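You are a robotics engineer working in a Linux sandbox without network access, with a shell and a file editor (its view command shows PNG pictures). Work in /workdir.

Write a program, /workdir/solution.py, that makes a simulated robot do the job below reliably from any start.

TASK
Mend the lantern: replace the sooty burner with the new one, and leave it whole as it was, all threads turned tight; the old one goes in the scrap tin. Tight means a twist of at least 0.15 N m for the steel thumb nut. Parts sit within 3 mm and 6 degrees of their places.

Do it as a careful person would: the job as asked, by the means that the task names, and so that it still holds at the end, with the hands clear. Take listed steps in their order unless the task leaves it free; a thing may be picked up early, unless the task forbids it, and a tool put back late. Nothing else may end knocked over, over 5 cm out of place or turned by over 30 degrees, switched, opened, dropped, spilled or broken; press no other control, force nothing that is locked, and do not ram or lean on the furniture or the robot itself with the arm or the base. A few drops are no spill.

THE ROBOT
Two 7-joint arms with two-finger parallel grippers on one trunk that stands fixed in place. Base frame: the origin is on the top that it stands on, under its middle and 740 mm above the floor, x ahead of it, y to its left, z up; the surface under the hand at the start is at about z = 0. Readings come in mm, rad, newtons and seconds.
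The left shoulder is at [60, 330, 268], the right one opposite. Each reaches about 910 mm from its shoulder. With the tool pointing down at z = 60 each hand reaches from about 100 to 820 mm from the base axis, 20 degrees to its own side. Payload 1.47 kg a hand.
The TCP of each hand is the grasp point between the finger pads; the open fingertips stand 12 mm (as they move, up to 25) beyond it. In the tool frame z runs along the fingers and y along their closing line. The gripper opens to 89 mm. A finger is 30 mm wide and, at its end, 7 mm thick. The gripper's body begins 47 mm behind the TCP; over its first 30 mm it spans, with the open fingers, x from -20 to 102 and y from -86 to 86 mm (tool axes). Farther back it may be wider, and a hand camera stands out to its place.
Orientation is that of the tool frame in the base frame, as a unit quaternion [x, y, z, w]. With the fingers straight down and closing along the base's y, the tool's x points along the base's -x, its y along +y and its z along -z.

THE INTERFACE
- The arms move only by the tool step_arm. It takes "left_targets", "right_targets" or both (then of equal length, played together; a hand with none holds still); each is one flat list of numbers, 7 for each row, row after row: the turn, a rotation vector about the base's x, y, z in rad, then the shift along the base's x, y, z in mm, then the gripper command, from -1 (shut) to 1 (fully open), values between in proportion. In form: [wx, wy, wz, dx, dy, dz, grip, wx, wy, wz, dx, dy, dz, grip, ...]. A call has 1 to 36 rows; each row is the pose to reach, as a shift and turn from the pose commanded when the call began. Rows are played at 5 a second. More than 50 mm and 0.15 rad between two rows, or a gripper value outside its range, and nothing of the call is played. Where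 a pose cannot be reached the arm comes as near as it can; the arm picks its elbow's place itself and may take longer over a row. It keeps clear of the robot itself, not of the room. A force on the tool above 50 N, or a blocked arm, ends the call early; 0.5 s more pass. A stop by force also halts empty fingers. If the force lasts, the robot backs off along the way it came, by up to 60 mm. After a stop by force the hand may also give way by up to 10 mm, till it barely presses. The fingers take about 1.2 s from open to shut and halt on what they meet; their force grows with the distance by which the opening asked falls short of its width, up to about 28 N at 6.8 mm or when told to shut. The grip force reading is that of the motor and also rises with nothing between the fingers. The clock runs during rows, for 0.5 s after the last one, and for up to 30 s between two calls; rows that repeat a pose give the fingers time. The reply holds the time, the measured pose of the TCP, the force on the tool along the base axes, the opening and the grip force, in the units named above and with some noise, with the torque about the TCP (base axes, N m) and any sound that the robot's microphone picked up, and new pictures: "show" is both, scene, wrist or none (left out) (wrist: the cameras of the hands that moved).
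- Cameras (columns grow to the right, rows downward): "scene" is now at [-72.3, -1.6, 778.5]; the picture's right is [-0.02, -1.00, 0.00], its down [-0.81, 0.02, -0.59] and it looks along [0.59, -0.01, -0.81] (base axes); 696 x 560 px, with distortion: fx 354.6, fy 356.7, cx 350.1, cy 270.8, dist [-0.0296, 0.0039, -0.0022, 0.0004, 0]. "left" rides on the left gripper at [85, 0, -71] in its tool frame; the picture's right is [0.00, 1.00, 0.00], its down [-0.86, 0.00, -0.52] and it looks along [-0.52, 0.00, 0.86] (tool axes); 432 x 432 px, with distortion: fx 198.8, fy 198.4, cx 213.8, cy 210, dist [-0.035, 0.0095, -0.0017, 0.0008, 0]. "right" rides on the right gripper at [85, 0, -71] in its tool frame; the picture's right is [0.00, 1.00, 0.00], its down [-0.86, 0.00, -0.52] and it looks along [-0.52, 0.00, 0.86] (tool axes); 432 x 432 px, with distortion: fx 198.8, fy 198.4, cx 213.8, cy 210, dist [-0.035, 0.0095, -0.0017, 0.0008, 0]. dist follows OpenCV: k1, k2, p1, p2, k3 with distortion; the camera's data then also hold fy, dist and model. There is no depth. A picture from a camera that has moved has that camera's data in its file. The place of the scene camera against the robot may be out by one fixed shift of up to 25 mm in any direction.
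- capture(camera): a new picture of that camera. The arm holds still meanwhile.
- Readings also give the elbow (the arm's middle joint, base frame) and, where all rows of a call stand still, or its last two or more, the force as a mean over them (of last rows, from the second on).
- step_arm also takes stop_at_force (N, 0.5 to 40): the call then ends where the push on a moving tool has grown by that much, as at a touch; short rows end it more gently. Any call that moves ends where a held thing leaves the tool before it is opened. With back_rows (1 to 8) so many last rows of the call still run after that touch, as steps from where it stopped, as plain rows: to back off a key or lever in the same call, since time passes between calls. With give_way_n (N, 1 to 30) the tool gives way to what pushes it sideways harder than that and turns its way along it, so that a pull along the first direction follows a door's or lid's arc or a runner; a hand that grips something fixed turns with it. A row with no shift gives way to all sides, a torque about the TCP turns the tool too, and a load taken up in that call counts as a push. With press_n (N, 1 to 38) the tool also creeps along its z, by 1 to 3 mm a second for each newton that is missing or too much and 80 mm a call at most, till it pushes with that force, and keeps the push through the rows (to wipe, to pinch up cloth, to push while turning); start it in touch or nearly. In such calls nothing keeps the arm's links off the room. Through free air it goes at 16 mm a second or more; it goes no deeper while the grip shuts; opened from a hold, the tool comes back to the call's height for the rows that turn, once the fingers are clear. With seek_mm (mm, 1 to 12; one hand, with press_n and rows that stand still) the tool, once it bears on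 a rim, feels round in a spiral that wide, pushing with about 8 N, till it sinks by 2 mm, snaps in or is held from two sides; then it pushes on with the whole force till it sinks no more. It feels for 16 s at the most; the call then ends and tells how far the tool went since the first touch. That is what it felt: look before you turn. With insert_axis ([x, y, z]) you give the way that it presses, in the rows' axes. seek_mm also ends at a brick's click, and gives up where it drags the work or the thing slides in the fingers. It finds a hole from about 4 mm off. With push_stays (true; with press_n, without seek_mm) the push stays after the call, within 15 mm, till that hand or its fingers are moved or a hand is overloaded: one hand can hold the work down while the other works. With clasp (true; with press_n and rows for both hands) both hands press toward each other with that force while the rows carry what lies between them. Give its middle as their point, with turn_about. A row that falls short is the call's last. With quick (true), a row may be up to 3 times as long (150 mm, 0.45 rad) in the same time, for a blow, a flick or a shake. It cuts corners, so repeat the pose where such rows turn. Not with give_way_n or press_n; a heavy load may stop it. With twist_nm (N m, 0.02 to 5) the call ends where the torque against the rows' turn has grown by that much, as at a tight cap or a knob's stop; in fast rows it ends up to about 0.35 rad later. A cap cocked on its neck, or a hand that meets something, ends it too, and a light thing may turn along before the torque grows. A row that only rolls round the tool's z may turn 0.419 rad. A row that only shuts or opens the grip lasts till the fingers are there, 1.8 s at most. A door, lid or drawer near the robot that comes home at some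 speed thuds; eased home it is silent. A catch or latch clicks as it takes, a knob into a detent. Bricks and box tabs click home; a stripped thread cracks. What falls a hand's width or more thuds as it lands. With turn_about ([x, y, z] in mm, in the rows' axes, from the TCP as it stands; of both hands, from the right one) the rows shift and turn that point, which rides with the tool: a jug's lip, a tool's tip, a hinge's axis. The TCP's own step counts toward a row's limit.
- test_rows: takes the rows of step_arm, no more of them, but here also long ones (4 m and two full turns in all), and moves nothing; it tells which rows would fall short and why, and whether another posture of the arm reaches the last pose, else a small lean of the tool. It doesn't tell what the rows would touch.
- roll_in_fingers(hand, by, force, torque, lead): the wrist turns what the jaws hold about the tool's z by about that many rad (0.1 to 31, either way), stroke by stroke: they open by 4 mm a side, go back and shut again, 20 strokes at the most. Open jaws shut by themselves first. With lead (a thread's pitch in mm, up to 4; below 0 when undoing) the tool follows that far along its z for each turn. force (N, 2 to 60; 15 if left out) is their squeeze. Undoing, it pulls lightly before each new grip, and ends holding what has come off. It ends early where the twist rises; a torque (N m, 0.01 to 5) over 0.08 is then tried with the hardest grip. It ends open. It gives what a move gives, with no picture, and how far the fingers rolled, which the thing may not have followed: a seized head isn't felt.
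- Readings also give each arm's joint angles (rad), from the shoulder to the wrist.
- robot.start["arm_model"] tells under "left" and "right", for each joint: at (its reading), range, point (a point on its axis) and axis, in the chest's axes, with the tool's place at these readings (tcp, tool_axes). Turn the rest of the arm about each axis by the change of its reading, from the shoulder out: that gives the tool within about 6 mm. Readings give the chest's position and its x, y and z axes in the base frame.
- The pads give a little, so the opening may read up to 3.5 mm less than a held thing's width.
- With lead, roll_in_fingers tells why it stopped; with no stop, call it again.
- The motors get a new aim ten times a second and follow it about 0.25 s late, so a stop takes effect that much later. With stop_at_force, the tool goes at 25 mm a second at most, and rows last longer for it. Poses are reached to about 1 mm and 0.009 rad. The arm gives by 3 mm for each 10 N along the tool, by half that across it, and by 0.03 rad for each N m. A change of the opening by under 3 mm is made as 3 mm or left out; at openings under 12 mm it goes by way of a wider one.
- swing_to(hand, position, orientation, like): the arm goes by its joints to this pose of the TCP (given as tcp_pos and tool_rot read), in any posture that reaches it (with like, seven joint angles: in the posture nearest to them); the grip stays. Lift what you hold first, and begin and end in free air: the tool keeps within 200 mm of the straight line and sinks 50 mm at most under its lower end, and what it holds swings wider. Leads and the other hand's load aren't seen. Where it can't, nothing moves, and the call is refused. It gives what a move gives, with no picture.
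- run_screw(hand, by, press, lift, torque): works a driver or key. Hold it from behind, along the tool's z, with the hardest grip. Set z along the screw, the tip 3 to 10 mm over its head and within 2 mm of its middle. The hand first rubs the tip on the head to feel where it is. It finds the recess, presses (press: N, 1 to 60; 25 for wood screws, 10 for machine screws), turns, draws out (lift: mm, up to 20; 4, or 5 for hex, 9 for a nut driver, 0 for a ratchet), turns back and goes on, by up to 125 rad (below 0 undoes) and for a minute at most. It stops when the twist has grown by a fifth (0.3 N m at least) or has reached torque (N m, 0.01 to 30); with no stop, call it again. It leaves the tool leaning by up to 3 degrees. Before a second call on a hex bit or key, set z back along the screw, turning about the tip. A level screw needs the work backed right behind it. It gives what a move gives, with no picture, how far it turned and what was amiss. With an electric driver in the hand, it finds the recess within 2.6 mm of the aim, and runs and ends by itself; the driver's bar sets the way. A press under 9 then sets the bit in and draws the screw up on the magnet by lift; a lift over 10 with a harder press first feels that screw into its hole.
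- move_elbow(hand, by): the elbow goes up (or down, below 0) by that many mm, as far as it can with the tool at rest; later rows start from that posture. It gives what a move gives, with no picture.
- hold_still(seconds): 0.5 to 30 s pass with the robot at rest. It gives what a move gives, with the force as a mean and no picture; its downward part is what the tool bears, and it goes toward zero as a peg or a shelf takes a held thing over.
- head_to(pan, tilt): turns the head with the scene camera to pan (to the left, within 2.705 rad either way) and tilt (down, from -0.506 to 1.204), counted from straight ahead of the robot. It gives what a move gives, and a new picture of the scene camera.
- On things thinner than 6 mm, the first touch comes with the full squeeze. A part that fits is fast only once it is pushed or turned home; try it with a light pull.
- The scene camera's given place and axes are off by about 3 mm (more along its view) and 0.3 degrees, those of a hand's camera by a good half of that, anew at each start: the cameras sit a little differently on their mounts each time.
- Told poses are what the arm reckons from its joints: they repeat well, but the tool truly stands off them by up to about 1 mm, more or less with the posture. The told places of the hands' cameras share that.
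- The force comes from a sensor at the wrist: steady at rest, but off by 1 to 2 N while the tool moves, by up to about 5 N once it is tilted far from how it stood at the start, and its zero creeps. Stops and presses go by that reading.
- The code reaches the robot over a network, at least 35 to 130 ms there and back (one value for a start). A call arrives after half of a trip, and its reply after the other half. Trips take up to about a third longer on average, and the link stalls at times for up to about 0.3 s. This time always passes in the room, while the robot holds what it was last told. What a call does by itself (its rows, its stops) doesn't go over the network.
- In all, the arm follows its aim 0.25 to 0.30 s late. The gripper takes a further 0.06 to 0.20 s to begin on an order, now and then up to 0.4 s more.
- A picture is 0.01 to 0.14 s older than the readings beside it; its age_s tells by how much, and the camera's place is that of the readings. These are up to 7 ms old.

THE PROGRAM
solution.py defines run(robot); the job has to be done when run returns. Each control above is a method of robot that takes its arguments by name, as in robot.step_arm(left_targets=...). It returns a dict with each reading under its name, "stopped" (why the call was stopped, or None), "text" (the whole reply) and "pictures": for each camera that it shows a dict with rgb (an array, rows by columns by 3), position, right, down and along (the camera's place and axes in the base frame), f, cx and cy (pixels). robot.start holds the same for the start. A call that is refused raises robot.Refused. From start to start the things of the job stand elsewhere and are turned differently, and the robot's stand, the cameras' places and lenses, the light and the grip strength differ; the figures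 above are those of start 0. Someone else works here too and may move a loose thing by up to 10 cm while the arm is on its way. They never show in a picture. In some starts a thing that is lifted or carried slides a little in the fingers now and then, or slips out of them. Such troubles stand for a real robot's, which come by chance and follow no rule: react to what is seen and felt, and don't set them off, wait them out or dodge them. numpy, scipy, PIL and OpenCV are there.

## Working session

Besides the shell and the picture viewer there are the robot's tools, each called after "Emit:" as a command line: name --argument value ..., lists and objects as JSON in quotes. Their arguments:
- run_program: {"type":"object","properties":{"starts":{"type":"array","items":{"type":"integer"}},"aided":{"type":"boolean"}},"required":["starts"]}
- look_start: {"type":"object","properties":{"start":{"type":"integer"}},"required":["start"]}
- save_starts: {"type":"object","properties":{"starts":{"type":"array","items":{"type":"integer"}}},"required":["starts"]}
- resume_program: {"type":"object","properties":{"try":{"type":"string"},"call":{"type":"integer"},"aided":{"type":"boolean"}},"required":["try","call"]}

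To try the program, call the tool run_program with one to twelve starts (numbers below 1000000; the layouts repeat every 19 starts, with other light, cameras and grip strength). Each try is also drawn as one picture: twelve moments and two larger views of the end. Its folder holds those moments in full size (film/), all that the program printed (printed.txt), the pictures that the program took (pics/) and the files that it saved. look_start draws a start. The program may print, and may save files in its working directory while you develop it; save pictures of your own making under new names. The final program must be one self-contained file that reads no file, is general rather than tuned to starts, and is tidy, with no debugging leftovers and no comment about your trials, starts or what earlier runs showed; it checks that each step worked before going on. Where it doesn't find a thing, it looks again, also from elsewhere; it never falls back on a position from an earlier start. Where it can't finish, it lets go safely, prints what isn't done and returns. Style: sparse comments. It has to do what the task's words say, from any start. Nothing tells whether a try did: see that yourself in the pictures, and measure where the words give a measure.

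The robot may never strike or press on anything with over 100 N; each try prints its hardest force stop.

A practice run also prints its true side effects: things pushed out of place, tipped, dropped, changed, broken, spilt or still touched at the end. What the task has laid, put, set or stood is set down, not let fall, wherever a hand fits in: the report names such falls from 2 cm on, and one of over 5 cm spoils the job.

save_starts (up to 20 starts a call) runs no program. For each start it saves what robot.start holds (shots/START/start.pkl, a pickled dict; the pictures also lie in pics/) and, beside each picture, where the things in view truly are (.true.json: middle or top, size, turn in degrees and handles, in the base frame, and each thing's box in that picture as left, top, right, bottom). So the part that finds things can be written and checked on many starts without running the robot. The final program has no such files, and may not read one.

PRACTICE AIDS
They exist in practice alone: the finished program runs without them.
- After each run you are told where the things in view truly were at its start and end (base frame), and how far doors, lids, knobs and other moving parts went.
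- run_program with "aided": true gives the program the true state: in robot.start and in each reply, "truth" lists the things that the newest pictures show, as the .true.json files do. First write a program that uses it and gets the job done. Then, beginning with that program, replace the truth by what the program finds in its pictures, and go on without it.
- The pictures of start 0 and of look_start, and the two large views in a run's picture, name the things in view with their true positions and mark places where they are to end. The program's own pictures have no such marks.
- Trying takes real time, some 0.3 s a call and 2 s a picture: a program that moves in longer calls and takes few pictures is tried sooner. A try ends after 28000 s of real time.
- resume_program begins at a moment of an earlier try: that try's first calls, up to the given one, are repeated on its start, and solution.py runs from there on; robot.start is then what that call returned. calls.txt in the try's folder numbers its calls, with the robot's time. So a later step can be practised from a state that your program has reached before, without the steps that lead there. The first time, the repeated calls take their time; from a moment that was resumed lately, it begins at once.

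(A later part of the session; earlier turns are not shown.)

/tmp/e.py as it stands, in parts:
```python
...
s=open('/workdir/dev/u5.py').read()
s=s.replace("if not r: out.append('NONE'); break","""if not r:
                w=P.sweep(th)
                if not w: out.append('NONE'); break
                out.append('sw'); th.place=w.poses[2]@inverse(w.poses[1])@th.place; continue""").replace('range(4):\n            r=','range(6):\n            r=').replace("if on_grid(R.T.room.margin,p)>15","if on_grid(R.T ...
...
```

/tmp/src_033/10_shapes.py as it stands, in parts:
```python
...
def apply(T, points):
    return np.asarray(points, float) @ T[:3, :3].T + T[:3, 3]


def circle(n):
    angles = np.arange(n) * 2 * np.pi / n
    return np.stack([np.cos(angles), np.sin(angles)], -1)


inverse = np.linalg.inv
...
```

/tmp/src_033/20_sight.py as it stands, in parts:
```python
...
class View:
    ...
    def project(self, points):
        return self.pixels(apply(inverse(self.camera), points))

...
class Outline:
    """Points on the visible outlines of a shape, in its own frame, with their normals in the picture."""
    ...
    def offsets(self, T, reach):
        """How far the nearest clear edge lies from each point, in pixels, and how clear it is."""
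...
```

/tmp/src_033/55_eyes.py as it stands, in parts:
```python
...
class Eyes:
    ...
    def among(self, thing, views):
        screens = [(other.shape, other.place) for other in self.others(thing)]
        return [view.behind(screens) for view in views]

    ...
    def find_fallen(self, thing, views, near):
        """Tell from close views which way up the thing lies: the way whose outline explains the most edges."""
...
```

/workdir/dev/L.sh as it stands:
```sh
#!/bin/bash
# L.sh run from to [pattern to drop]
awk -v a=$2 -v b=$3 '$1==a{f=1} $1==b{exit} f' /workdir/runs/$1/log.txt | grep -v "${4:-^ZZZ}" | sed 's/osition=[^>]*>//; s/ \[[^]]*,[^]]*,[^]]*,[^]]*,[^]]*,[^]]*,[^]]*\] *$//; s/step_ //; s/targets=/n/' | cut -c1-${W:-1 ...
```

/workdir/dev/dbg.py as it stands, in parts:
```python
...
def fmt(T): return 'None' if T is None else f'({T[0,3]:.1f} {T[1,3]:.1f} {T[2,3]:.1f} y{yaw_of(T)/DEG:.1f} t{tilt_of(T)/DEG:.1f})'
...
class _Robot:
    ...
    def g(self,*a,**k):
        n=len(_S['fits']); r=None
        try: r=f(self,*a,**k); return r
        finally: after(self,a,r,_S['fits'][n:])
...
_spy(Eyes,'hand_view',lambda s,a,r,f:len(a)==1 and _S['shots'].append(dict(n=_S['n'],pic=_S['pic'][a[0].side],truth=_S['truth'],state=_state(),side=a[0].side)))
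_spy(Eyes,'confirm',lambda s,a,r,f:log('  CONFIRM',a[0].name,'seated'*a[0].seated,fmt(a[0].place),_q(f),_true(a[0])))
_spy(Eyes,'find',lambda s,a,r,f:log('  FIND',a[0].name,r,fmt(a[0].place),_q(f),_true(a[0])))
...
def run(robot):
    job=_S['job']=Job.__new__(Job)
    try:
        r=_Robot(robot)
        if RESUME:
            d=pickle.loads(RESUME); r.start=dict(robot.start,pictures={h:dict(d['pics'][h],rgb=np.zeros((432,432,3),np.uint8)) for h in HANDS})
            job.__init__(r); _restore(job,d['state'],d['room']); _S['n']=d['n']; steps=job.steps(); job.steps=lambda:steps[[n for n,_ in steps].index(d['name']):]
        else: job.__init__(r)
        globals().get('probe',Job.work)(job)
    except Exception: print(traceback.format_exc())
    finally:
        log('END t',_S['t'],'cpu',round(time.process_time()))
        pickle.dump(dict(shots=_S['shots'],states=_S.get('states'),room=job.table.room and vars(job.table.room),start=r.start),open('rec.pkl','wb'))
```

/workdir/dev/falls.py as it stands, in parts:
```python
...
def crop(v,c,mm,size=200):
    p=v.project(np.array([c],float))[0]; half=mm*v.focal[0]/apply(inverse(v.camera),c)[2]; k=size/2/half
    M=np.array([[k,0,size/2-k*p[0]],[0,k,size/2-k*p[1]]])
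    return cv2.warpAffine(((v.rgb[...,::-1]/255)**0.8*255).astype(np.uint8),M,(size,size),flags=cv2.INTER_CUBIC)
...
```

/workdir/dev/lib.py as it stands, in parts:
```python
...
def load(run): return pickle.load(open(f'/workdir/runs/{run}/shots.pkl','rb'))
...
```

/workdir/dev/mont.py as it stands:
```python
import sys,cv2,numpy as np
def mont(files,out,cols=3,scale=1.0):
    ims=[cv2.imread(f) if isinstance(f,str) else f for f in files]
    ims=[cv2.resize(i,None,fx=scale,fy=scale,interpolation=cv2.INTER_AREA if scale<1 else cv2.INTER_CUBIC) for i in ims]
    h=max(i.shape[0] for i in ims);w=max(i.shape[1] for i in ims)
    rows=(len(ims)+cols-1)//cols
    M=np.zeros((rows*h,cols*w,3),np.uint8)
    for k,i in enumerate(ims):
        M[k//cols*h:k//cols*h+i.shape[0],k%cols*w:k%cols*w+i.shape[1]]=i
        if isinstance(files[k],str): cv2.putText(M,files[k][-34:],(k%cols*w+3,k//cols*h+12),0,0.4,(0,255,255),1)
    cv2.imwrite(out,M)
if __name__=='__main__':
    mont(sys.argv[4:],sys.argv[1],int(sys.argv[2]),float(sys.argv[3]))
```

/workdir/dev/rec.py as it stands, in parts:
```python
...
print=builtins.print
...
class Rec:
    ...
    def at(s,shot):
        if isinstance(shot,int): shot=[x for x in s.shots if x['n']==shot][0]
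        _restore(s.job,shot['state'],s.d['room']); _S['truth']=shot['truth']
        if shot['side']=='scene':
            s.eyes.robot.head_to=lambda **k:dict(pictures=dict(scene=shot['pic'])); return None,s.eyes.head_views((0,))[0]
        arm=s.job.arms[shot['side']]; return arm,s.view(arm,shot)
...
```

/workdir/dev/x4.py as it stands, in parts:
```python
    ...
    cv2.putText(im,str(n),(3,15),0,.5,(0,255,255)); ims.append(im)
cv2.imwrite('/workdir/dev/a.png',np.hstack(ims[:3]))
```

```bash
cd /workdir
sed -i "s/'seated'\*a\[0\].seated/'seated'*bool(a[0].seated)/; s/    except Exception: print(traceback.format_exc())/    except Exception as e: log(traceback.format_exc()); print('CRASH',repr(e))/" dev/dbg.py
W=190 dev/L.sh 033_start228 520 549 | grep -v "swing\|n1 ->" | head -40
```

```text
520 1047.1 l n13 t_force=4 -> [266.4, 42.3, 60.2] y-163.2 F [0.0, -0.5, 0.0] T -0.02 w 27.1  
521 1049.1 l n11 t_force=2 -> [267.1, 41.4, 53.6] y-163.2 F [-0.1, -0.6, 0.8] T -0.02 w 27.1  stopped in row 7 (left hand): the force on the tool changed by as much as was asked; the c
523 1051.3 l n3 -> [266.6, 41.8, 73.8] y-163.2 F [-0.1, -0.7, 0.6] T -0.03 w 37.6  
524 1052.5 l n3 -> [266.6, 42.3, 100.8] y-163.2 F [0.0, -0.6, 0.6] T -0.02 w 37.6  
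525 capture {'camera': 'left'}
  CONFIRM sooty burner  (261.5 39.7 4.0 y140.2 t0.0) q0.87[0.5, 0.5, 0.0] err(0.3 0.3 -0.0 y-1) truetilt 0
STEP fit the new burner call 525 t 1052.5 cpu 217
528 capture {'camera': 'left'}
  FIND new burner False (395.2 -22.0 0.0 y115.3 t0.0) q0.51[-0.3, 1.0, -0.0] err(23.4 -45.3 20.0 y-139) truetilt 140
  CONFIRM new burner  (395.2 -22.0 0.0 y115.3 t0.0) q0.05[-0.8, 0.9, 0.0] q0.51[-0.3, 1.0, -0.0] err(23.4 -45.3 20.0 y-139) truetilt 140
PRINT While trying to fit the new burner: the new burner is not where it was
532 capture {'camera': 'left'}
  FIND new burner False (395.2 -22.0 0.0 y115.3 t0.0) q0.49[-1.0, -1.1, 0.0] err(23.4 -45.3 20.0 y-139) truetilt 140
535 capture {'camera': 'left'}
  FIND new burner True (357.0 29.6 -0.0 y-124.6 t0.0) q0.59[0.0, -0.4, -0.0] err(-14.7 6.3 20.0 y-19) truetilt 140
539 capture {'camera': 'left'}
  FIND new burner False (357.0 29.6 -0.0 y-124.6 t0.0) q0.27[-0.3, -0.6, 0.0] err(-14.7 6.3 20.0 y-19) truetilt 140
  CONFIRM new burner  (357.0 29.6 -0.0 y-124.6 t0.0) q0.34[0.3, -0.1, -0.0] q0.27[-0.3, -0.6, 0.0] err(-14.7 6.3 20.0 y-19) truetilt 140
PRINT While trying to fit the new burner: the new burner is not where it was
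543 capture {'camera': 'left'}
  FIND new burner True (356.5 28.2 -0.0 y-126.7 t0.0) q0.52[-0.5, 0.2, -0.0] err(-15.2 4.9 20.0 y-21) truetilt 140
547 capture {'camera': 'left'}
  FIND new burner False (356.5 28.2 -0.0 y-126.7 t0.0) q0.27[0.5, -0.6, 0.0] err(-15.2 4.9 20.0 y-21) truetilt 140
  CONFIRM new burner  (356.5 28.2 -0.0 y-126.7 t0.0) q0.34[0.6, 0.0, 0.0] q0.27[0.5, -0.6, 0.0] err(-15.2 4.9 20.0 y-21) truetilt 140
PRINT While trying to fit the new burner: the new burner is not where it was
```

```bash
cd /workdir; for s in 228 191 230 231 194 195 235 236 200 239 243 244; do echo "== $s"; grep "SLIP\|FALLEN.*True\|INSEAT\|RESCUE" runs/033_start$s/log.txt | sed 's/\[[^]]*\]//g' | cut -c1-170 | head -14; done
```

```text
== 228
SLIP second thumb nut (634.6 92.6 233.6 y-149.7 t0.8)
  INSEAT second thumb nut False (633.8 93.3 233.5 y-149.7 t0.9) q0.28 q0.30 err(41.8 -140.7 233.5 y0) truetilt 0
  FALLEN second thumb nut True (611.2 15.7 12.1 y160.8 t90.1) 3  err(19.2 -218.3 12.1 y0) truetilt 0
SLIP hood (450.1 160.0 35.8 y-150.4 t0.3)
  FALLEN hood True (451.2 160.6 0.0 y-149.1 t0.0) 4  err(0.2 0.6 0.0 y-0) truetilt 0
SLIP globe (606.7 146.5 94.8 y-150.5 t0.0)
  FALLEN globe True (567.8 161.8 48.4 y-177.1 t104.6) 4  err(2.8 -48.2 66.4 y0) truetilt 104
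  FALLEN sooty burner True (487.0 11.2 0.0 y170.5 t0.0) 4  err(0.1 0.1 0.0 y1) truetilt 0
== 191
SLIP first thumb nut (345.4 294.1 177.3 y-133.8 t0.0)
  INSEAT first thumb nut True (344.9 293.5 161.8 y-132.9 t0.0) q0.94 q0.51 err(-1.1 0.5 -0.2 y0) truetilt 0
== 230
SLIP hood (622.8 123.5 170.3 y-126.9 t0.2)
  INSEAT hood True (624.8 123.6 144.0 y-127.3 t0.0) q0.77 q0.21 err(-1.2 -0.4 0.0 y-0) truetilt 0
== 231
SLIP second thumb nut (344.1 21.0 12.5 y-97.0 t0.3)
  FALLEN second thumb nut True (345.1 19.8 0.0 y-0.0 t0.0) 3  err(-0.9 0.8 0.0 y0) truetilt 0
SLIP globe (356.9 -153.3 96.0 y-96.4 t0.1)
  INSEAT globe False (357.2 -153.2 95.9 y-96.4 t0.1) q0.25 q0.28 err(-94.8 52.8 123.9 y0) truetilt 104
  FALLEN globe True (402.8 -198.9 48.7 y82.3 t105.0) 4  err(-49.2 7.1 76.7 y0) truetilt 104
SLIP sooty burner (84.9 -146.4 17.0 y-149.5 t0.2)
== 194
SLIP new burner (170.7 115.7 196.4 y-87.8 t0.1)
  INSEAT new burner True (170.4 114.8 36.0 y-94.8 t0.0) q0.86 q0.57 err(0.4 -0.4 0.0 y3) truetilt 0
== 195
SLIP first thumb nut (590.1 -155.5 12.2 y-103.9 t0.1)
  FALLEN first thumb nut True (589.1 -155.0 0.0 y-0.0 t0.0) 4  err(-0.9 -0.0 0.0 y0) truetilt 0
SLIP second thumb nut (343.9 -400.5 12.1 y-102.7 t0.2)
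  FALLEN second thumb nut True (343.7 -399.8 0.0 y-0.0 t0.0) 4  err(-0.3 0.2 0.0 y0) truetilt 0
  INSEAT hood True (479.8 -297.8 144.0 y-101.5 t0.0) q0.79 q0.19 err(-0.2 0.2 0.0 y0) truetilt 0
== 235
SLIP globe (355.4 -32.2 92.5 y-158.0 t0.1)
  FALLEN globe True (291.5 -12.2 45.2 y29.8 t100.4) 3  err(-23.5 64.8 72.2 y0) truetilt 104
  RESCUE globe (291.5 -12.2 45.2 y29.8 t100.4) None
  FALLEN globe True (363.2 -61.8 47.5 y-72.4 t103.6) 3  err(48.2 15.2 74.5 y0) truetilt 104
  RESCUE globe (363.2 -61.8 47.5 y-72.4 t103.6) ('left', '(263.1 -93.6 32.0 y-162.4 t140.0)', '(587.9 162.1 107.7 y-45.0 t120.0)', '(590.0 160.0 1.6 y45.2 t3.6)', )
== 236
SLIP first thumb nut (41.3 684.1 194.9 y-108.7 t0.5)
  FALLEN first thumb nut True (-81.2 801.3 0.0 y-0.0 t0.0) 3  err(-0.2 -0.7 0.0 y0) truetilt 0
SLIP second thumb nut (117.3 697.5 178.4 y-110.8 t0.0)
  INSEAT second thumb nut True (116.7 697.3 161.8 y-110.1 t0.0) q0.94 q0.52 err(-0.3 -0.7 -0.2 y0) truetilt 0
== 200
SLIP first thumb nut (304.9 63.3 190.2 y-168.3 t0.0)
  INSEAT first thumb nut True (304.8 63.4 161.8 y-168.3 t0.0) q0.94 q0.55 err(0.8 0.4 -0.2 y0) truetilt 0
== 239
SLIP first thumb nut (484.7 90.8 11.7 y58.5 t0.4)
  FALLEN first thumb nut True (485.9 91.0 0.0 y0.0 t0.0) 4  err(0.9 -0.0 0.0 y0) truetilt 0
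SLIP hood (345.1 -119.6 8.0 y58.9 t0.2)
SLIP sooty burner (268.2 100.8 172.7 y70.8 t0.3)
  INSEAT sooty burner False (267.2 101.8 172.6 y70.8 t0.2) q0.21 q0.20 err(37.8 -22.3 179.6 y1) truetilt 52
  INSEAT sooty burner False (267.2 101.8 172.6 y70.8 t0.2) q0.13 q0.24 err(37.8 -22.3 179.6 y1) truetilt 52
  FALLEN sooty burner True (244.6 120.8 38.0 y-90.5 t151.6) 3  err(15.2 -3.3 45.0 y-161) truetilt 52
  RESCUE sooty burner (244.6 120.8 38.0 y-90.5 t151.6) None
  FALLEN sooty burner True (193.8 34.3 -0.0 y50.3 t0.0) 3  err(0.3 0.5 -0.0 y0) truetilt 0
== 243
SLIP first thumb nut (520.2 -190.0 16.6 y66.4 t0.2)
  FALLEN first thumb nut True (518.9 -190.7 0.0 y-0.0 t0.0) 3  err(-0.1 -0.7 0.0 y0) truetilt 0
SLIP hood (451.7 -106.8 78.3 y70.1 t0.3)
  FALLEN hood True (451.9 -106.0 -0.0 y69.8 t0.0) 4  err(-0.1 -1.0 -0.0 y-0) truetilt 0
SLIP sooty burner (544.3 -129.3 188.9 y87.5 t0.2)
  FALLEN sooty burner True (580.5 -72.0 36.8 y-158.6 t141.1) 2  err(-5.4 -5.3 66.8 y3) truetilt 139
  RESCUE sooty burner (580.5 -72.0 36.8 y-158.6 t141.1) ('right', '(580.6 -65.7 33.8 y-91.5 t160.0)', '(375.6 59.4 33.9 y-45.0 t160.0)', '(380.0 55.0 36.9 y-112.0 t141.1)
  FALLEN sooty burner True (378.5 52.6 35.5 y-116.1 t138.3) 4  err(-2.9 -8.8 65.5 y-0) truetilt 139
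  RESCUE sooty burner (378.5 52.6 35.5 y-116.1 t138.3) ('right', '(370.2 66.1 31.4 y121.6 t140.0)', '(346.3 -120.0 31.8 y0.0 t120.0)', '(345.0 -120.0 15.4 y56.4 t38.3)', 
  FALLEN sooty burner True (369.8 50.4 35.6 y-133.3 t138.3) 3  err(-4.6 -7.5 65.6 y-0) truetilt 139
  RESCUE sooty burner (369.8 50.4 35.6 y-133.3 t138.3) ('right', '(367.3 60.1 33.7 y-75.3 t180.0)', '(300.0 -50.0 33.3 y-0.0 t180.0)', '(310.0 -50.0 35.3 y-58.0 t138.3)',
  FALLEN sooty burner True (310.1 -50.7 35.6 y-58.7 t138.5) 3  err(6.0 -7.8 65.6 y0) truetilt 139
  RESCUE sooty burner (310.1 -50.7 35.6 y-58.7 t138.5) ('right', '(295.6 -50.5 32.4 y179.3 t150.0)', '(417.3 92.3 35.3 y45.0 t120.0)', '(415.0 90.0 20.8 y106.1 t48.5)', )
  FALLEN sooty burner True (310.8 -51.3 35.6 y-59.2 t138.0) 4  err(5.6 -8.4 65.6 y-0) truetilt 139
== 244
SLIP second thumb nut (671.3 181.4 96.8 y174.7 t0.2)
  FALLEN second thumb nut True (739.0 162.0 12.3 y75.9 t90.5) 2  err(-6.0 1.0 17.3 y0) truetilt 90
SLIP hood (345.3 229.1 21.9 y174.8 t0.0)
  FALLEN hood True (373.5 177.0 0.0 y-177.4 t0.0) 4  err(0.5 0.0 0.0 y-0) truetilt 0
SLIP globe (657.3 261.3 39.3 y174.7 t0.2)
  FALLEN globe True (658.1 260.5 0.0 y0.0 t0.0) 4  err(1.1 -0.5 0.0 y0) truetilt 0
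SLIP new burner (596.2 87.4 143.1 y174.3 t0.2)
  INSEAT new burner True (595.2 88.0 36.0 y170.4 t0.0) q0.88 q0.64 err(0.6 -0.2 0.0 y4) truetilt 0
```

```bash
cd /workdir; W=200 dev/L.sh 033_start228 190 330 | grep -v "swing\|n1 ->\|FIND" | grep -v capture | cut -c1-220 | head -30; grep -n "capture" runs/033_start228/log.txt | awk -F'[: ]' '$2>190 && $2<400 {printf "%s ",$2}'; grep "STEP" runs/033_start228/log.txt
```

```text
SLIP second thumb nut (634.6 92.6 233.6 y-149.7 t0.8)
191 390.3 l n4 -> [633.2, 93.2, 263.8] y75.8 F [0.3, -0.3, 0.7] T -0.01 w 34.3  
   >> heard: thud
   >> heard: thud, thud
PRINT While trying to take off the second thumb nut: the second thumb nut slipped out of the fingers
  CONFIRM lantern  (647.0 74.1 0.0 y-150.7 t0.0) q0.88[0.4, -0.3, -0.0] err(1.0 0.1 0.0 y0) truetilt 0
  INSEAT second thumb nut False (633.8 93.3 233.5 y-149.7 t0.9) q0.28[-0.5, 0.1, -0.0] q0.30[-0.5, 0.4, -0.0] err(41.8 -140.7 233.5 y0) truetilt 0
  FALLEN second thumb nut False (633.8 93.3 233.5 y-149.7 t0.9) 3 [0.08, 0.18, 0.13, 0.14, 0.18, 0.07] err(41.8 -140.7 233.5 y0) truetilt 0
211 head_to {'pan': 2.2, 'tilt': 0.95}
212 head_to {'pan': 1.1, 'tilt': 0.95}
213 head_to {'pan': 0.0, 'tilt': 0.95}
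214 head_to {'pan': -1.1, 'tilt': 0.95}
215 head_to {'pan': -2.2, 'tilt': 0.95}
  FALLEN second thumb nut False (633.8 93.3 233.5 y-149.7 t0.9) 3 [0.27, 0.3, 0.33, 0.37, 0.34, 0.25] err(41.8 -140.7 233.5 y0) truetilt 0
  FALLEN second thumb nut False (633.8 93.3 233.5 y-149.7 t0.9) 2 [0.2, 0.32, 0.38, 0.4, 0.36, 0.18] 
  FALLEN second thumb nut False (633.8 93.3 233.5 y-149.7 t0.9) 2 [0.16, 0.34, 0.34, 0.33, 0.36, 0.21] err(41.8 -140.7 233.5 y0) truetilt 0
  FALLEN second thumb nut False (633.8 93.3 233.5 y-149.7 t0.9) 2 [0.0, 0.0, 0.0, 0.0, 0.0, 0.0] err(41.8 -140.7 233.5 y0) truetilt 0
196 199 202 205 208 218 222 226 240 273 290 294 319 323 326 329 332 335 338 341 344 347 351 354 357 360 363 366 369 372 375 378 381 384 390 393 396 STEP find the lantern, the new burner and the scrap tin call 0 t 0 cpu 0
STEP bring the lantern within easy reach call 22 t 42.2 cpu 8
STEP take off the first thumb nut call 22 t 42.2 cpu 10
STEP take off the second thumb nut call 115 t 225.2 cpu 15
STEP take off the hood call 396 t 839.3 cpu 181
STEP take off the globe call 432 t 892.1 cpu 201
STEP put the sooty burner in the scrap tin call 468 t 959.2 cpu 205
STEP fit the new burner call 525 t 1052.5 cpu 217
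```

```bash
cd /workdir/dev; cat > sh.py <<'EOF'
# sh.py run size n1 n2 ... : montage of recorded shots -> a.png
import sys,pickle,cv2,numpy as np
d=pickle.load(open(f'/workdir/runs/{sys.argv[1]}/rec.pkl','rb')); S={s['n']:s for s in d['shots']}; z=int(sys.argv[2]); ims=[]
for n in map(int,sys.argv[3:]):
    im=cv2.resize(np.asarray(S[n]['pic']['rgb'])[...,::-1].astype(np.uint8),(z,z),interpolation=cv2.INTER_AREA); cv2.putText(im,str(n),(3,15),0,.5,(0,255,255)); ims.append(im)
k=min(len(ims),max(1600//z,1)); ims+=[ims[0]*0]*(-len(ims)%k)
cv2.imwrite('/workdir/dev/a.png',np.vstack([np.hstack(ims[i:i+k]) for i in range(0,len(ims),k)]))
EOF
python sh.py 033_start228 360 196 202 390 396; cd ..; W=260 dev/L.sh 033_start228 222 397 | grep "FALLEN\|REFUSED" | cut -c1-200 | head -20;  W=260 dev/L.sh 033_start228 240 273 | cut -c1-90 | head -34
```

```text
  FALLEN second thumb nut False (633.8 93.3 233.5 y-149.7 t0.9) 3 [0.27, 0.3, 0.33, 0.37, 0.34, 0.25] err(41.8 -140.7 233.5 y0) truetilt 0
232 swing_to {'like': [1.73, -0.03, 0.0, 1.89, 0.0, 1.28, 0.16], 'position': [-15.0, -135.0, 290.0]} REFUSED it found no way there; nothing moved
233 swing_to {'like': [1.73, -0.03, 0.0, 1.89, 0.0, 1.28, 0.16], 'position': [-15.0, -135.0, 290.0]} REFUSED it found no way there; nothing moved
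234 swing_to {'like': [1.73, -0.03, 0.0, 1.89, 0.0, 1.28, 0.16], 'position': [-15.0, -135.0, 290.0]} REFUSED it found no way there; nothing moved
284 swing_to {'like': [1.47, 0.75, 0.45, 1.52, -0.37, 0.96, -2.68], 'position': [-90.0, -275.0, 67.0]} REFUSED it found no way there; nothing moved
  FALLEN second thumb nut False (633.8 93.3 233.5 y-149.7 t0.9) 2 [0.2, 0.32, 0.38, 0.4, 0.36, 0.18] 
  FALLEN second thumb nut False (633.8 93.3 233.5 y-149.7 t0.9) 2 [0.16, 0.34, 0.34, 0.33, 0.36, 0.21] err(41.8 -140.7 233.5 y0) truetilt 0
  FALLEN second thumb nut False (633.8 93.3 233.5 y-149.7 t0.9) 2 [0.0, 0.0, 0.0, 0.0, 0.0, 0.0] err(41.8 -140.7 233.5 y0) truetilt 0
  FALLEN second thumb nut False (633.8 93.3 233.5 y-149.7 t0.9) 4 [0.15, 0.22, 0.13, 0.18, 0.21, 0.13] err(41.8 -140.7 233.5 y0) truetilt 0
  FALLEN second thumb nut False (633.8 93.3 233.5 y-149.7 t0.9) 2 [0.16, 0.2, 0.37, 0.33, 0.14, 0.14] err(41.8 -140.7 233.5 y0) truetilt 0
  FALLEN second thumb nut False (633.8 93.3 233.5 y-149.7 t0.9) 4 [0.16, 0.2, 0.16, 0.18, 0.21, 0.15] err(41.8 -140.7 233.5 y0) truetilt 0
  FALLEN second thumb nut False (633.8 93.3 233.5 y-149.7 t0.9) 3 [0.08, 0.12, 0.07, 0.05, 0.04, 0.05] err(41.8 -140.7 233.5 y0) truetilt 0
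  FALLEN second thumb nut False (633.8 93.3 233.5 y-149.7 t0.9) 4 [0.14, 0.15, 0.14, 0.18, 0.16, 0.15] err(41.8 -140.7 233.5 y0) truetilt 0
  FALLEN second thumb nut True (611.2 15.7 12.1 y160.8 t90.1) 3 [0.16, 0.25, 0.43, 0.36, 0.29, 0.21] err(19.2 -218.3 12.1 y0) truetilt 0
240 capture {'camera': 'left'}
  FIND second thumb nut False (633.8 93.3 233.5 y-149.7 t0.9)  err(41.8 -140.7 233.5 y0) t
241 471.9 swing l like=[1.66, -0.25, 0.06, 1.84, 0.01, 1.55, -0.01]  [-3.4, -64.2, 389.1] 
242 474.1 swing r like=[1.0, -0.09, 0.05, 1.6, -0.01, 1.63, -0.0]  [279.1, 51.4, 418.6] y6
243 475.4 swing r like=[0.53, -0.07, 0.48, 1.49, 0.03, 1.7, -0.04]  [279.8, 51.3, 439.2] y
244 477.9 swing r like=[-0.2, -0.12, 0.43, 1.7, 0.05, 1.56, -0.04]  [485.7, -217.2, 390.2]
245 478.8 swing l like=[1.66, -0.25, 0.06, 1.84, 0.01, 1.55, -0.01]  [-3.6, -64.1, 388.6] 
246 479.7 swing l like=[1.66, -0.25, 0.06, 1.84, 0.01, 1.55, -0.01]  [-3.6, -64.1, 388.6] 
247 480.6 swing l like=[1.66, -0.25, 0.06, 1.84, 0.01, 1.55, -0.01]  [-3.6, -64.1, 388.6] 
248 482.6 swing l like=[0.89, -0.42, 0.07, 1.96, 0.02, 1.6, -0.02]  [251.0, 43.2, 398.0] y
249 484.9 swing l like=[0.18, -0.59, 0.04, 2.08, 0.01, 1.65, -0.01]  [343.6, 262.7, 397.9]
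250 486.5 swing l like=[-0.53, -0.76, 0.01, 2.21, 0.0, 1.7, -0.0]  [268.6, 449.6, 389.2] y
251 489.0 swing r like=[0.1, -0.12, 0.39, 1.7, 0.04, 1.55, -0.04]  [441.5, -110.0, 389.9] 
252 492.2 swing r like=[0.53, -0.07, 0.48, 1.49, 0.03, 1.7, -0.04]  [281.0, 51.0, 439.0] y
253 495.2 swing r like=[0.39, 0.12, 0.11, 1.42, 0.09, 1.61, -1.36]  [490.1, -69.9, 395.9] 
254 497.5 swing r like=[0.41, 0.32, -0.41, 1.33, 0.13, 1.51, -2.67]  [617.8, -276.2, 340.4
255 505.5 swing r like=[0.37, -0.08, 0.63, 1.5, 0.04, 1.7, -0.06]  [280.4, 50.7, 438.3] y6
256 506.7 swing r like=[0.12, -0.12, 0.37, 1.7, 0.04, 1.56, -0.04]  [441.3, -110.5, 389.5]
257 509.2 swing r like=[-0.19, -0.12, 0.41, 1.69, 0.04, 1.56, -0.04]  [485.6, -217.7, 389.
258 511.1 swing l like=[0.18, -0.59, 0.04, 2.08, 0.01, 1.65, -0.01]  [343.4, 261.4, 397.1]
259 513.6 swing l like=[0.89, -0.42, 0.07, 1.96, 0.02, 1.6, -0.02]  [251.3, 43.9, 397.4] y
260 516.0 swing l like=[1.6, -0.25, 0.11, 1.84, 0.03, 1.55, -0.02]  [-2.4, -64.2, 388.6] y
261 517.7 swing l like=[1.6, -0.25, 0.11, 1.84, 0.03, 1.55, -0.02]  [-3.3, -63.5, 388.7] y
262 518.6 swing l like=[1.6, -0.25, 0.11, 1.84, 0.03, 1.55, -0.02]  [-3.2, -63.5, 388.7] y
263 519.5 swing l like=[1.6, -0.25, 0.1, 1.84, 0.03, 1.55, -0.02]  [-3.2, -63.5, 388.7] y-
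264 522.2 swing r like=[0.54, -0.07, 0.48, 1.5, 0.03, 1.7, -0.04]  [278.2, 52.3, 439.4] y6
265 524.4 swing r like=[1.0, -0.09, 0.06, 1.6, -0.01, 1.63, 0.0]  [278.7, 51.3, 418.9] y60
266 525.7 swing r like=[1.47, -0.12, -0.38, 1.7, -0.04, 1.56, 0.04]  [279.5, 51.3, 389.9] 
267 528.1 swing r like=[1.05, -0.11, 0.0, 1.7, 0.0, 1.55, 0.0]  [279.6, 51.2, 390.2] y60.1
268 530.4 swing l like=[1.49, -0.24, 0.15, 1.79, 0.04, 1.58, -0.03]  [20.4, -67.7, 399.8] 
269 531.8 swing l like=[1.36, -0.64, 0.15, 1.85, 0.1, 1.93, -0.03]  [36.9, 91.1, 480.1] y-
270 533.6 swing l like=[1.49, -0.15, 0.09, 1.96, 0.06, 1.32, -0.76]  [43.7, -107.3, 310.0]
271 535.1 swing l like=[1.67, 0.35, 0.0, 2.08, 0.0, 0.7, -1.47]  [10.0, -175.4, 66.6] y180
272 535.9 l n1 -> [10.1, -175.3, 66.9] y-179.9 F [0.0, -0.6, 0.8] T 0.0 w 88.8  
```

View /workdir/dev/a.png

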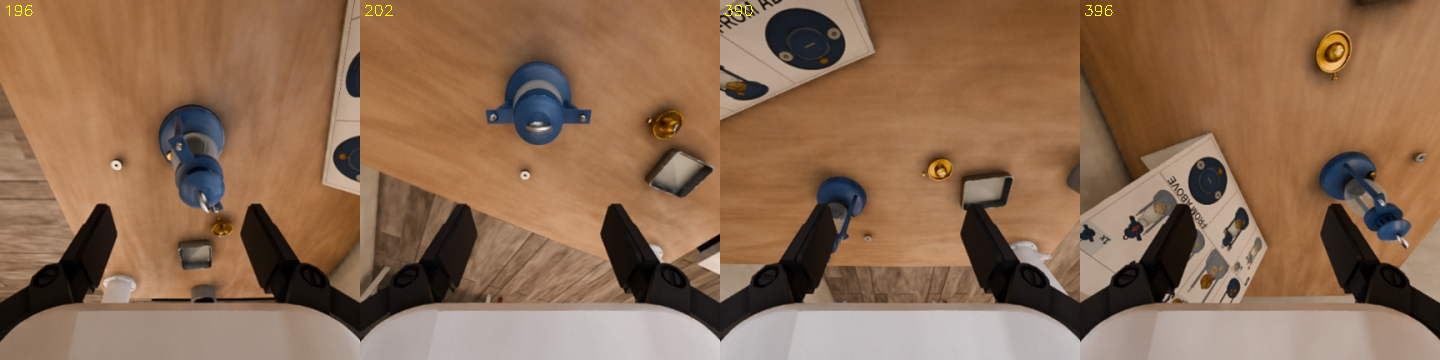

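```bash
cd /workdir; grep "FALLEN" runs/033_start235/log.txt | cut -c1-130 | head -24; grep -n "FALLEN globe True" runs/033_start235/log.txt | cut -d: -f1; W=150 dev/L.sh 033_start235 850 857; W=150 dev/L.sh 033_start235 212 217;  W=150 dev/L.sh 033_start243 126 131; W=150 dev/L.sh 033_start235 405 440 | grep -B1 capture | grep -v "^--" | cut -c1-70
```

```text
  FALLEN globe False (356.1 -32.9 92.0 y-158.0 t0.2) 3 [0.0, 0.02, 0.03, 0.13, 0.07] err(41.1 44.1 119.0 y0) truetilt 104
  FALLEN globe False (356.1 -32.9 92.0 y-158.0 t0.2) 3 [0.08, 0.06, 0.11, 0.1, 0.07] err(41.1 44.1 119.0 y0) truetilt 104
  FALLEN globe True (291.5 -12.2 45.2 y29.8 t100.4) 3 [0.24, 0.38, 0.32, 0.17, 0.36] err(-23.5 64.8 72.2 y0) truetilt 104
  FALLEN globe False (291.5 -12.2 45.2 y29.8 t100.4) 4 [0.11, 0.12, 0.12, 0.12, 0.11] err(-23.5 64.8 72.2 y0) truetilt 104
  FALLEN globe False (291.5 -12.2 45.2 y29.8 t100.4) 3 [0.08, 0.11, 0.11, 0.13, 0.12] err(-23.5 64.8 72.2 y0) truetilt 104
  FALLEN globe False (291.5 -12.2 45.2 y29.8 t100.4) 3 [0.22, 0.24, 0.25, 0.32, 0.39] err(-23.5 64.8 72.2 y0) truetilt 104
  FALLEN globe False (291.5 -12.2 45.2 y29.8 t100.4) 3 [0.15, 0.17, 0.09, 0.25, 0.23] err(-23.5 64.8 72.2 y0) truetilt 104
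  FALLEN globe False (291.5 -12.2 45.2 y29.8 t100.4) 3 [0.2, 0.16, 0.14, 0.18, 0.18] err(-23.5 64.8 72.2 y0) truetilt 104
  FALLEN globe False (291.5 -12.2 45.2 y29.8 t100.4) 2 [0.2, 0.32, 0.24, 0.14, 0.31] err(-23.5 64.8 72.2 y0) truetilt 104
  FALLEN globe False (291.5 -12.2 45.2 y29.8 t100.4) 4 [0.1, 0.12, 0.13, 0.14, 0.11] 
  FALLEN globe False (291.5 -12.2 45.2 y29.8 t100.4) 3 [0.02, 0.04, 0.07, 0.17, 0.07] 
  FALLEN globe False (291.5 -12.2 45.2 y29.8 t100.4) 4 [0.11, 0.12, 0.1, 0.1, 0.1] 
  FALLEN globe False (291.5 -12.2 45.2 y29.8 t100.4) 4 [0.1, 0.12, 0.11, 0.1, 0.12] err(-23.5 64.8 72.2 y0) truetilt 104
  FALLEN globe False (291.5 -12.2 45.2 y29.8 t100.4) 2 [0.01, 0.07, 0.03, 0.05, 0.06] 
  FALLEN globe False (291.5 -12.2 45.2 y29.8 t100.4) 4 [0.16, 0.02, 0.03, 0.2, 0.21] err(-23.5 64.8 72.2 y0) truetilt 104
  FALLEN globe False (291.5 -12.2 45.2 y29.8 t100.4) 4 [0.14, 0.12, 0.1, 0.2, 0.24] err(-23.5 64.8 72.2 y0) truetilt 104
  FALLEN globe False (291.5 -12.2 45.2 y29.8 t100.4) 2 [0.01, 0.1, 0.02, 0.01, 0.05] err(-23.5 64.8 72.2 y0) truetilt 104
  FALLEN globe False (291.5 -12.2 45.2 y29.8 t100.4) 2 [0.08, 0.16, 0.15, 0.09, 0.1] 
  FALLEN globe False (291.5 -12.2 45.2 y29.8 t100.4) 4 [0.18, 0.18, 0.11, 0.27, 0.23] err(-23.5 64.8 72.2 y0) truetilt 104
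  FALLEN globe False (291.5 -12.2 45.2 y29.8 t100.4) 3 [0.12, 0.12, 0.12, 0.11, 0.09] err(-23.5 64.8 72.2 y0) truetilt 104
  FALLEN globe False (291.5 -12.2 45.2 y29.8 t100.4) 3 [0.17, 0.16, 0.2, 0.25, 0.3] err(-23.5 64.8 72.2 y0) truetilt 104
  FALLEN globe True (363.2 -61.8 47.5 y-72.4 t103.6) 3 [0.22, 0.34, 0.28, 0.33, 0.38] err(48.2 15.2 74.5 y0) truetilt 104
  FALLEN globe False (363.2 -61.8 47.5 y-72.4 t103.6) 3 [0.08, 0.11, 0.11, 0.1, 0.07] err(48.2 15.2 74.5 y0) truetilt 104
  FALLEN globe False (363.2 -61.8 47.5 y-72.4 t103.6) 3 [0.06, 0.1, 0.06, 0.18, 0.11] err(48.2 15.2 74.5 y0) truetilt 104
512
964
850 1675.7 swing r like=[0.03, -0.12, 0.45, 1.7, 0.05, 1.56, -0.05]  [440.8, -109.8, 389.8] y30.1 F [0.6, 0.0, -0.9] T -0.02 w 88.9
851 1680.3 swing l like=[1.46, 0.37, 0.0, 2.14, -0.85, 1.0, -0.77]  [233.8, -102.5, 69.0] y-162.6 F [-0.1, -0.1, -0.6] T 0.03 w 88.9
852 1681.1 l n1 -> [233.9, -102.6, 69.0] y-162.3 F [-0.1, -0.1, -0.6] T 0.03 w 88.9  
853 1682.6 l n1 -> [233.9, -102.6, 69.0] y-162.3 F [0.0, -0.1, -0.6] T 0.03 w 62.0  
854 1683.4 l n1 -> [233.9, -102.6, 69.0] y-162.3 F [0.0, 0.0, -0.5] T 0.02 w 62.0  
855 1686.1 l n10 t_force=4 -> [258.0, -94.7, 38.8] y-162.4 F [-0.2, 0.1, -0.3] T 0.01 w 62.0  stopped in row 10 (left hand): the force on the tool cha
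PRINT While trying to fit the globe: the fingers met something on their way to the globe
856 1687.3 l n3 -> [245.7, -99.1, 54.5] y-162.3 F [-0.3, 0.1, -0.5] T 0.01 w 62.0  
212 467.0 l n6 -> [428.6, -133.0, 192.3] y-22.6 F [0.1, 0.2, -0.4] T 0.01 w 21.8  
213 468.4 l n4 wist_nm=0.1 -> [428.3, -133.3, 192.5] y67.3 F [0.0, 0.0, 0.0] T 0.01 w 21.8  
214 471.0 l n7 t_force=2 -> [428.7, -133.3, 200.7] y67.2 F [0.2, 0.3, 2.1] T 0.01 w 0.0  stopped in row 7 (left hand): the force on the tool changed b
215 step_arm {'left_targets': 6} REFUSED row 2 steps farther than a row can; nothing moved
PRINT While trying to take off the second thumb nut: row 2 steps farther than a row can; nothing moved
216 472.5 l n1 -> [428.4, -133.4, 199.5] y67.2 F [0.1, -0.5, -0.1] T 0.02 w 32.0  
126 260.1 r n6 -> [646.8, -283.3, 191.8] y19.9 F [-0.5, 2.1, -0.2] T -0.02 w 22.0  
127 261.5 r n4 wist_nm=0.1 -> [647.0, -283.7, 193.5] y110.1 F [-0.5, 0.2, -0.4] T 0.0 w 22.0  
128 264.0 r n7 t_force=2 -> [646.9, -283.7, 201.6] y110.0 F [-0.4, 0.0, 0.5] T 0.01 w 0.0  stopped in row 7 (right hand): the force on the tool change
129 step_arm {'right_targets': 6} REFUSED row 2 steps farther than a row can; nothing moved
PRINT While trying to take off the first thumb nut: row 2 steps farther than a row can; nothing moved
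130 265.5 r n1 -> [646.5, -283.5, 200.5] y110.0 F [-0.2, 0.3, -1.6] T 0.0 w 32.0  
408 866.2 l n1 -> [338.4, -22.9, 289.7] y-30.0 F [-0.2, -0.3, -0.2] T 
409 capture {'camera': 'left'}
411 869.8 l n1 -> [346.2, -50.3, 290.0] y59.8 F [-0.4, -0.2, 0.0] T 0.
412 capture {'camera': 'left'}
414 875.2 l n1 -> [366.6, -15.6, 289.8] y-120.0 F [-0.1, -0.5, 0.0] T 
415 capture {'camera': 'left'}
417 879.2 l n1 -> [87.4, 109.9, 157.7] y149.9 F [0.0, -0.1, 0.0] T 0.0
418 capture {'camera': 'left'}
420 883.4 l n1 -> [69.6, 140.1, 157.9] y-90.1 F [-0.1, -0.3, 0.1] T 0.
421 capture {'camera': 'left'}
423 887.6 l n1 -> [52.6, 109.9, 157.7] y29.9 F [-0.2, 0.0, 0.1] T 0.02
424 capture {'camera': 'left'}
438 914.2 l n1 -> [54.6, 168.2, 290.4] y119.9 F [-0.1, -0.2, 0.0] T 0.
439 capture {'camera': 'left'}
```

```bash
cd /workdir; sed -n 950,964p runs/033_start235/log.txt | grep capture | cut -d' ' -f1 | tr '\n' ' '; sed -n 498,512p runs/033_start235/log.txt | grep capture | cut -d' ' -f1 | tr '\n' ' '; cd dev; python sh.py 033_start235 400 $(sed -n 950,964p ../runs/033_start235/log.txt | grep capture | cut -d' ' -f1 | tail -3) $(sed -n 498,512p ../runs/033_start235/log.txt | grep capture | cut -d' ' -f1 | tail -1); cat falls.py | head -40
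```

```text
838 841 845 454 457 461 from rec import *
import re
def falls(pat='028*'):
    for run in sorted(glob.glob('/workdir/runs/'+pat)):
        R=None; frm=None
        for l in open(run+'/log.txt'):
            m=re.match(r'DROP .*?\(([-\d.]+) ([-\d.]+) ([-\d.]+) y([-\d.]+)',l)
            if m: frm=standing(float(m[1]),float(m[2]),float(m[3]),float(m[4])*DEG)
            m=re.match(r'FALLSHOTS (.*?) (\[.*?\]) (\[.*\])',l)
            if m:
                R=R or Rec(run.split('/')[-1]); c=np.array(eval(m[3])); ns=eval(m[2]); th=[t for t in R.T.parts if t.name==m[1]][0]
                shots=[s for s in R.shots if s['n'] in ns]; tr=None
                for s in shots:
                    cand=[t for t in s['truth'] or [] if m[1].replace('first ','').replace('second ','') in t['name'] and norm(t['centre']-c)<30]
                    if cand: tr=cand[0]
                yield R,th,shots,tr,frm
def crop(v,c,mm,size=200):
    p=v.project(np.array([c],float))[0]; half=mm*v.focal[0]/apply(inverse(v.camera),c)[2]; k=size/2/half
    M=np.array([[k,0,size/2-k*p[0]],[0,k,size/2-k*p[1]]])
    return cv2.warpAffine(((v.rgb[...,::-1]/255)**0.8*255).astype(np.uint8),M,(size,size),flags=cv2.INTER_CUBIC)
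if __name__=='__main__':
    rows={}
    for R,th,shots,tr,frm in falls():
        ims=[]
        for s in shots:
            arm,v=R.at(s)
            if arm: ims.append(crop(v,tr['centre'],th.radius*2+6,130))
        ims=(ims+[ims[0]*0]*6)[:6]; cv2.putText(ims[0],f"{R.name[-3:]} t{tr['tilt']}",(2,12),0,.4,(0,255,255))
        if tr['tilt']>5 or tr['centre'][2]<55: rows.setdefault('n' if th.shape is NUT else 'b',[]).extend(ims)
    for k in rows: mont(rows[k],f'/tmp/{k}.png',12)
```

View /workdir/dev/a.png

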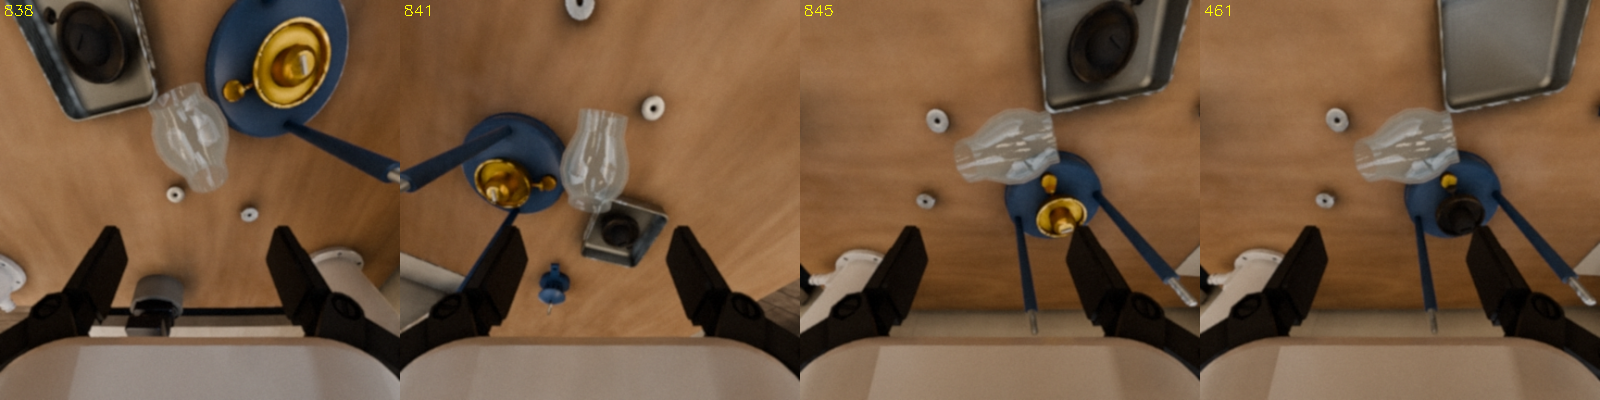

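```bash
cd /workdir/dev; cat > x5.py <<'EOF'
from rec import *
from falls import crop
R=Rec('033_start235'); V=[R.at(n)[1] for n in (838,841,845)]; g=R.T.globe
V=R.eyes.among(g,V)
def show(shape,T,V,c,mm=75,size=450):
    ims=[]
    for v in V:
        im=crop(v,c,mm,size); p0=v.project(np.array([c],float))[0]; k=size/2/(mm*v.focal[0]/apply(inverse(v.camera),c)[2])
        o=Outline(shape,T,v); off,cl=o.offsets(T,1.5)
        for p,ok in zip(v.project(apply(T,o.points)),cl*(abs(off)<1.2)): cv2.circle(im,tuple(((p-p0)*k+size/2).round().astype(int)),1,(0,255,0) if ok>.5 else (0,0,255),-1)
        ims.append(im)
    return np.hstack(ims)
if __name__=='__main__':
    g.lost=True; print(R.eyes.find_fallen(g,V,(315,-77)),fmt(g.place))
    cv2.imwrite('/workdir/dev/a.png',show(g.shape,g.place,V,(315,-77,36)))
EOF
python x5.py
```

```text
True (362.7 -61.8 47.9 y-72.4 t104.1)
```

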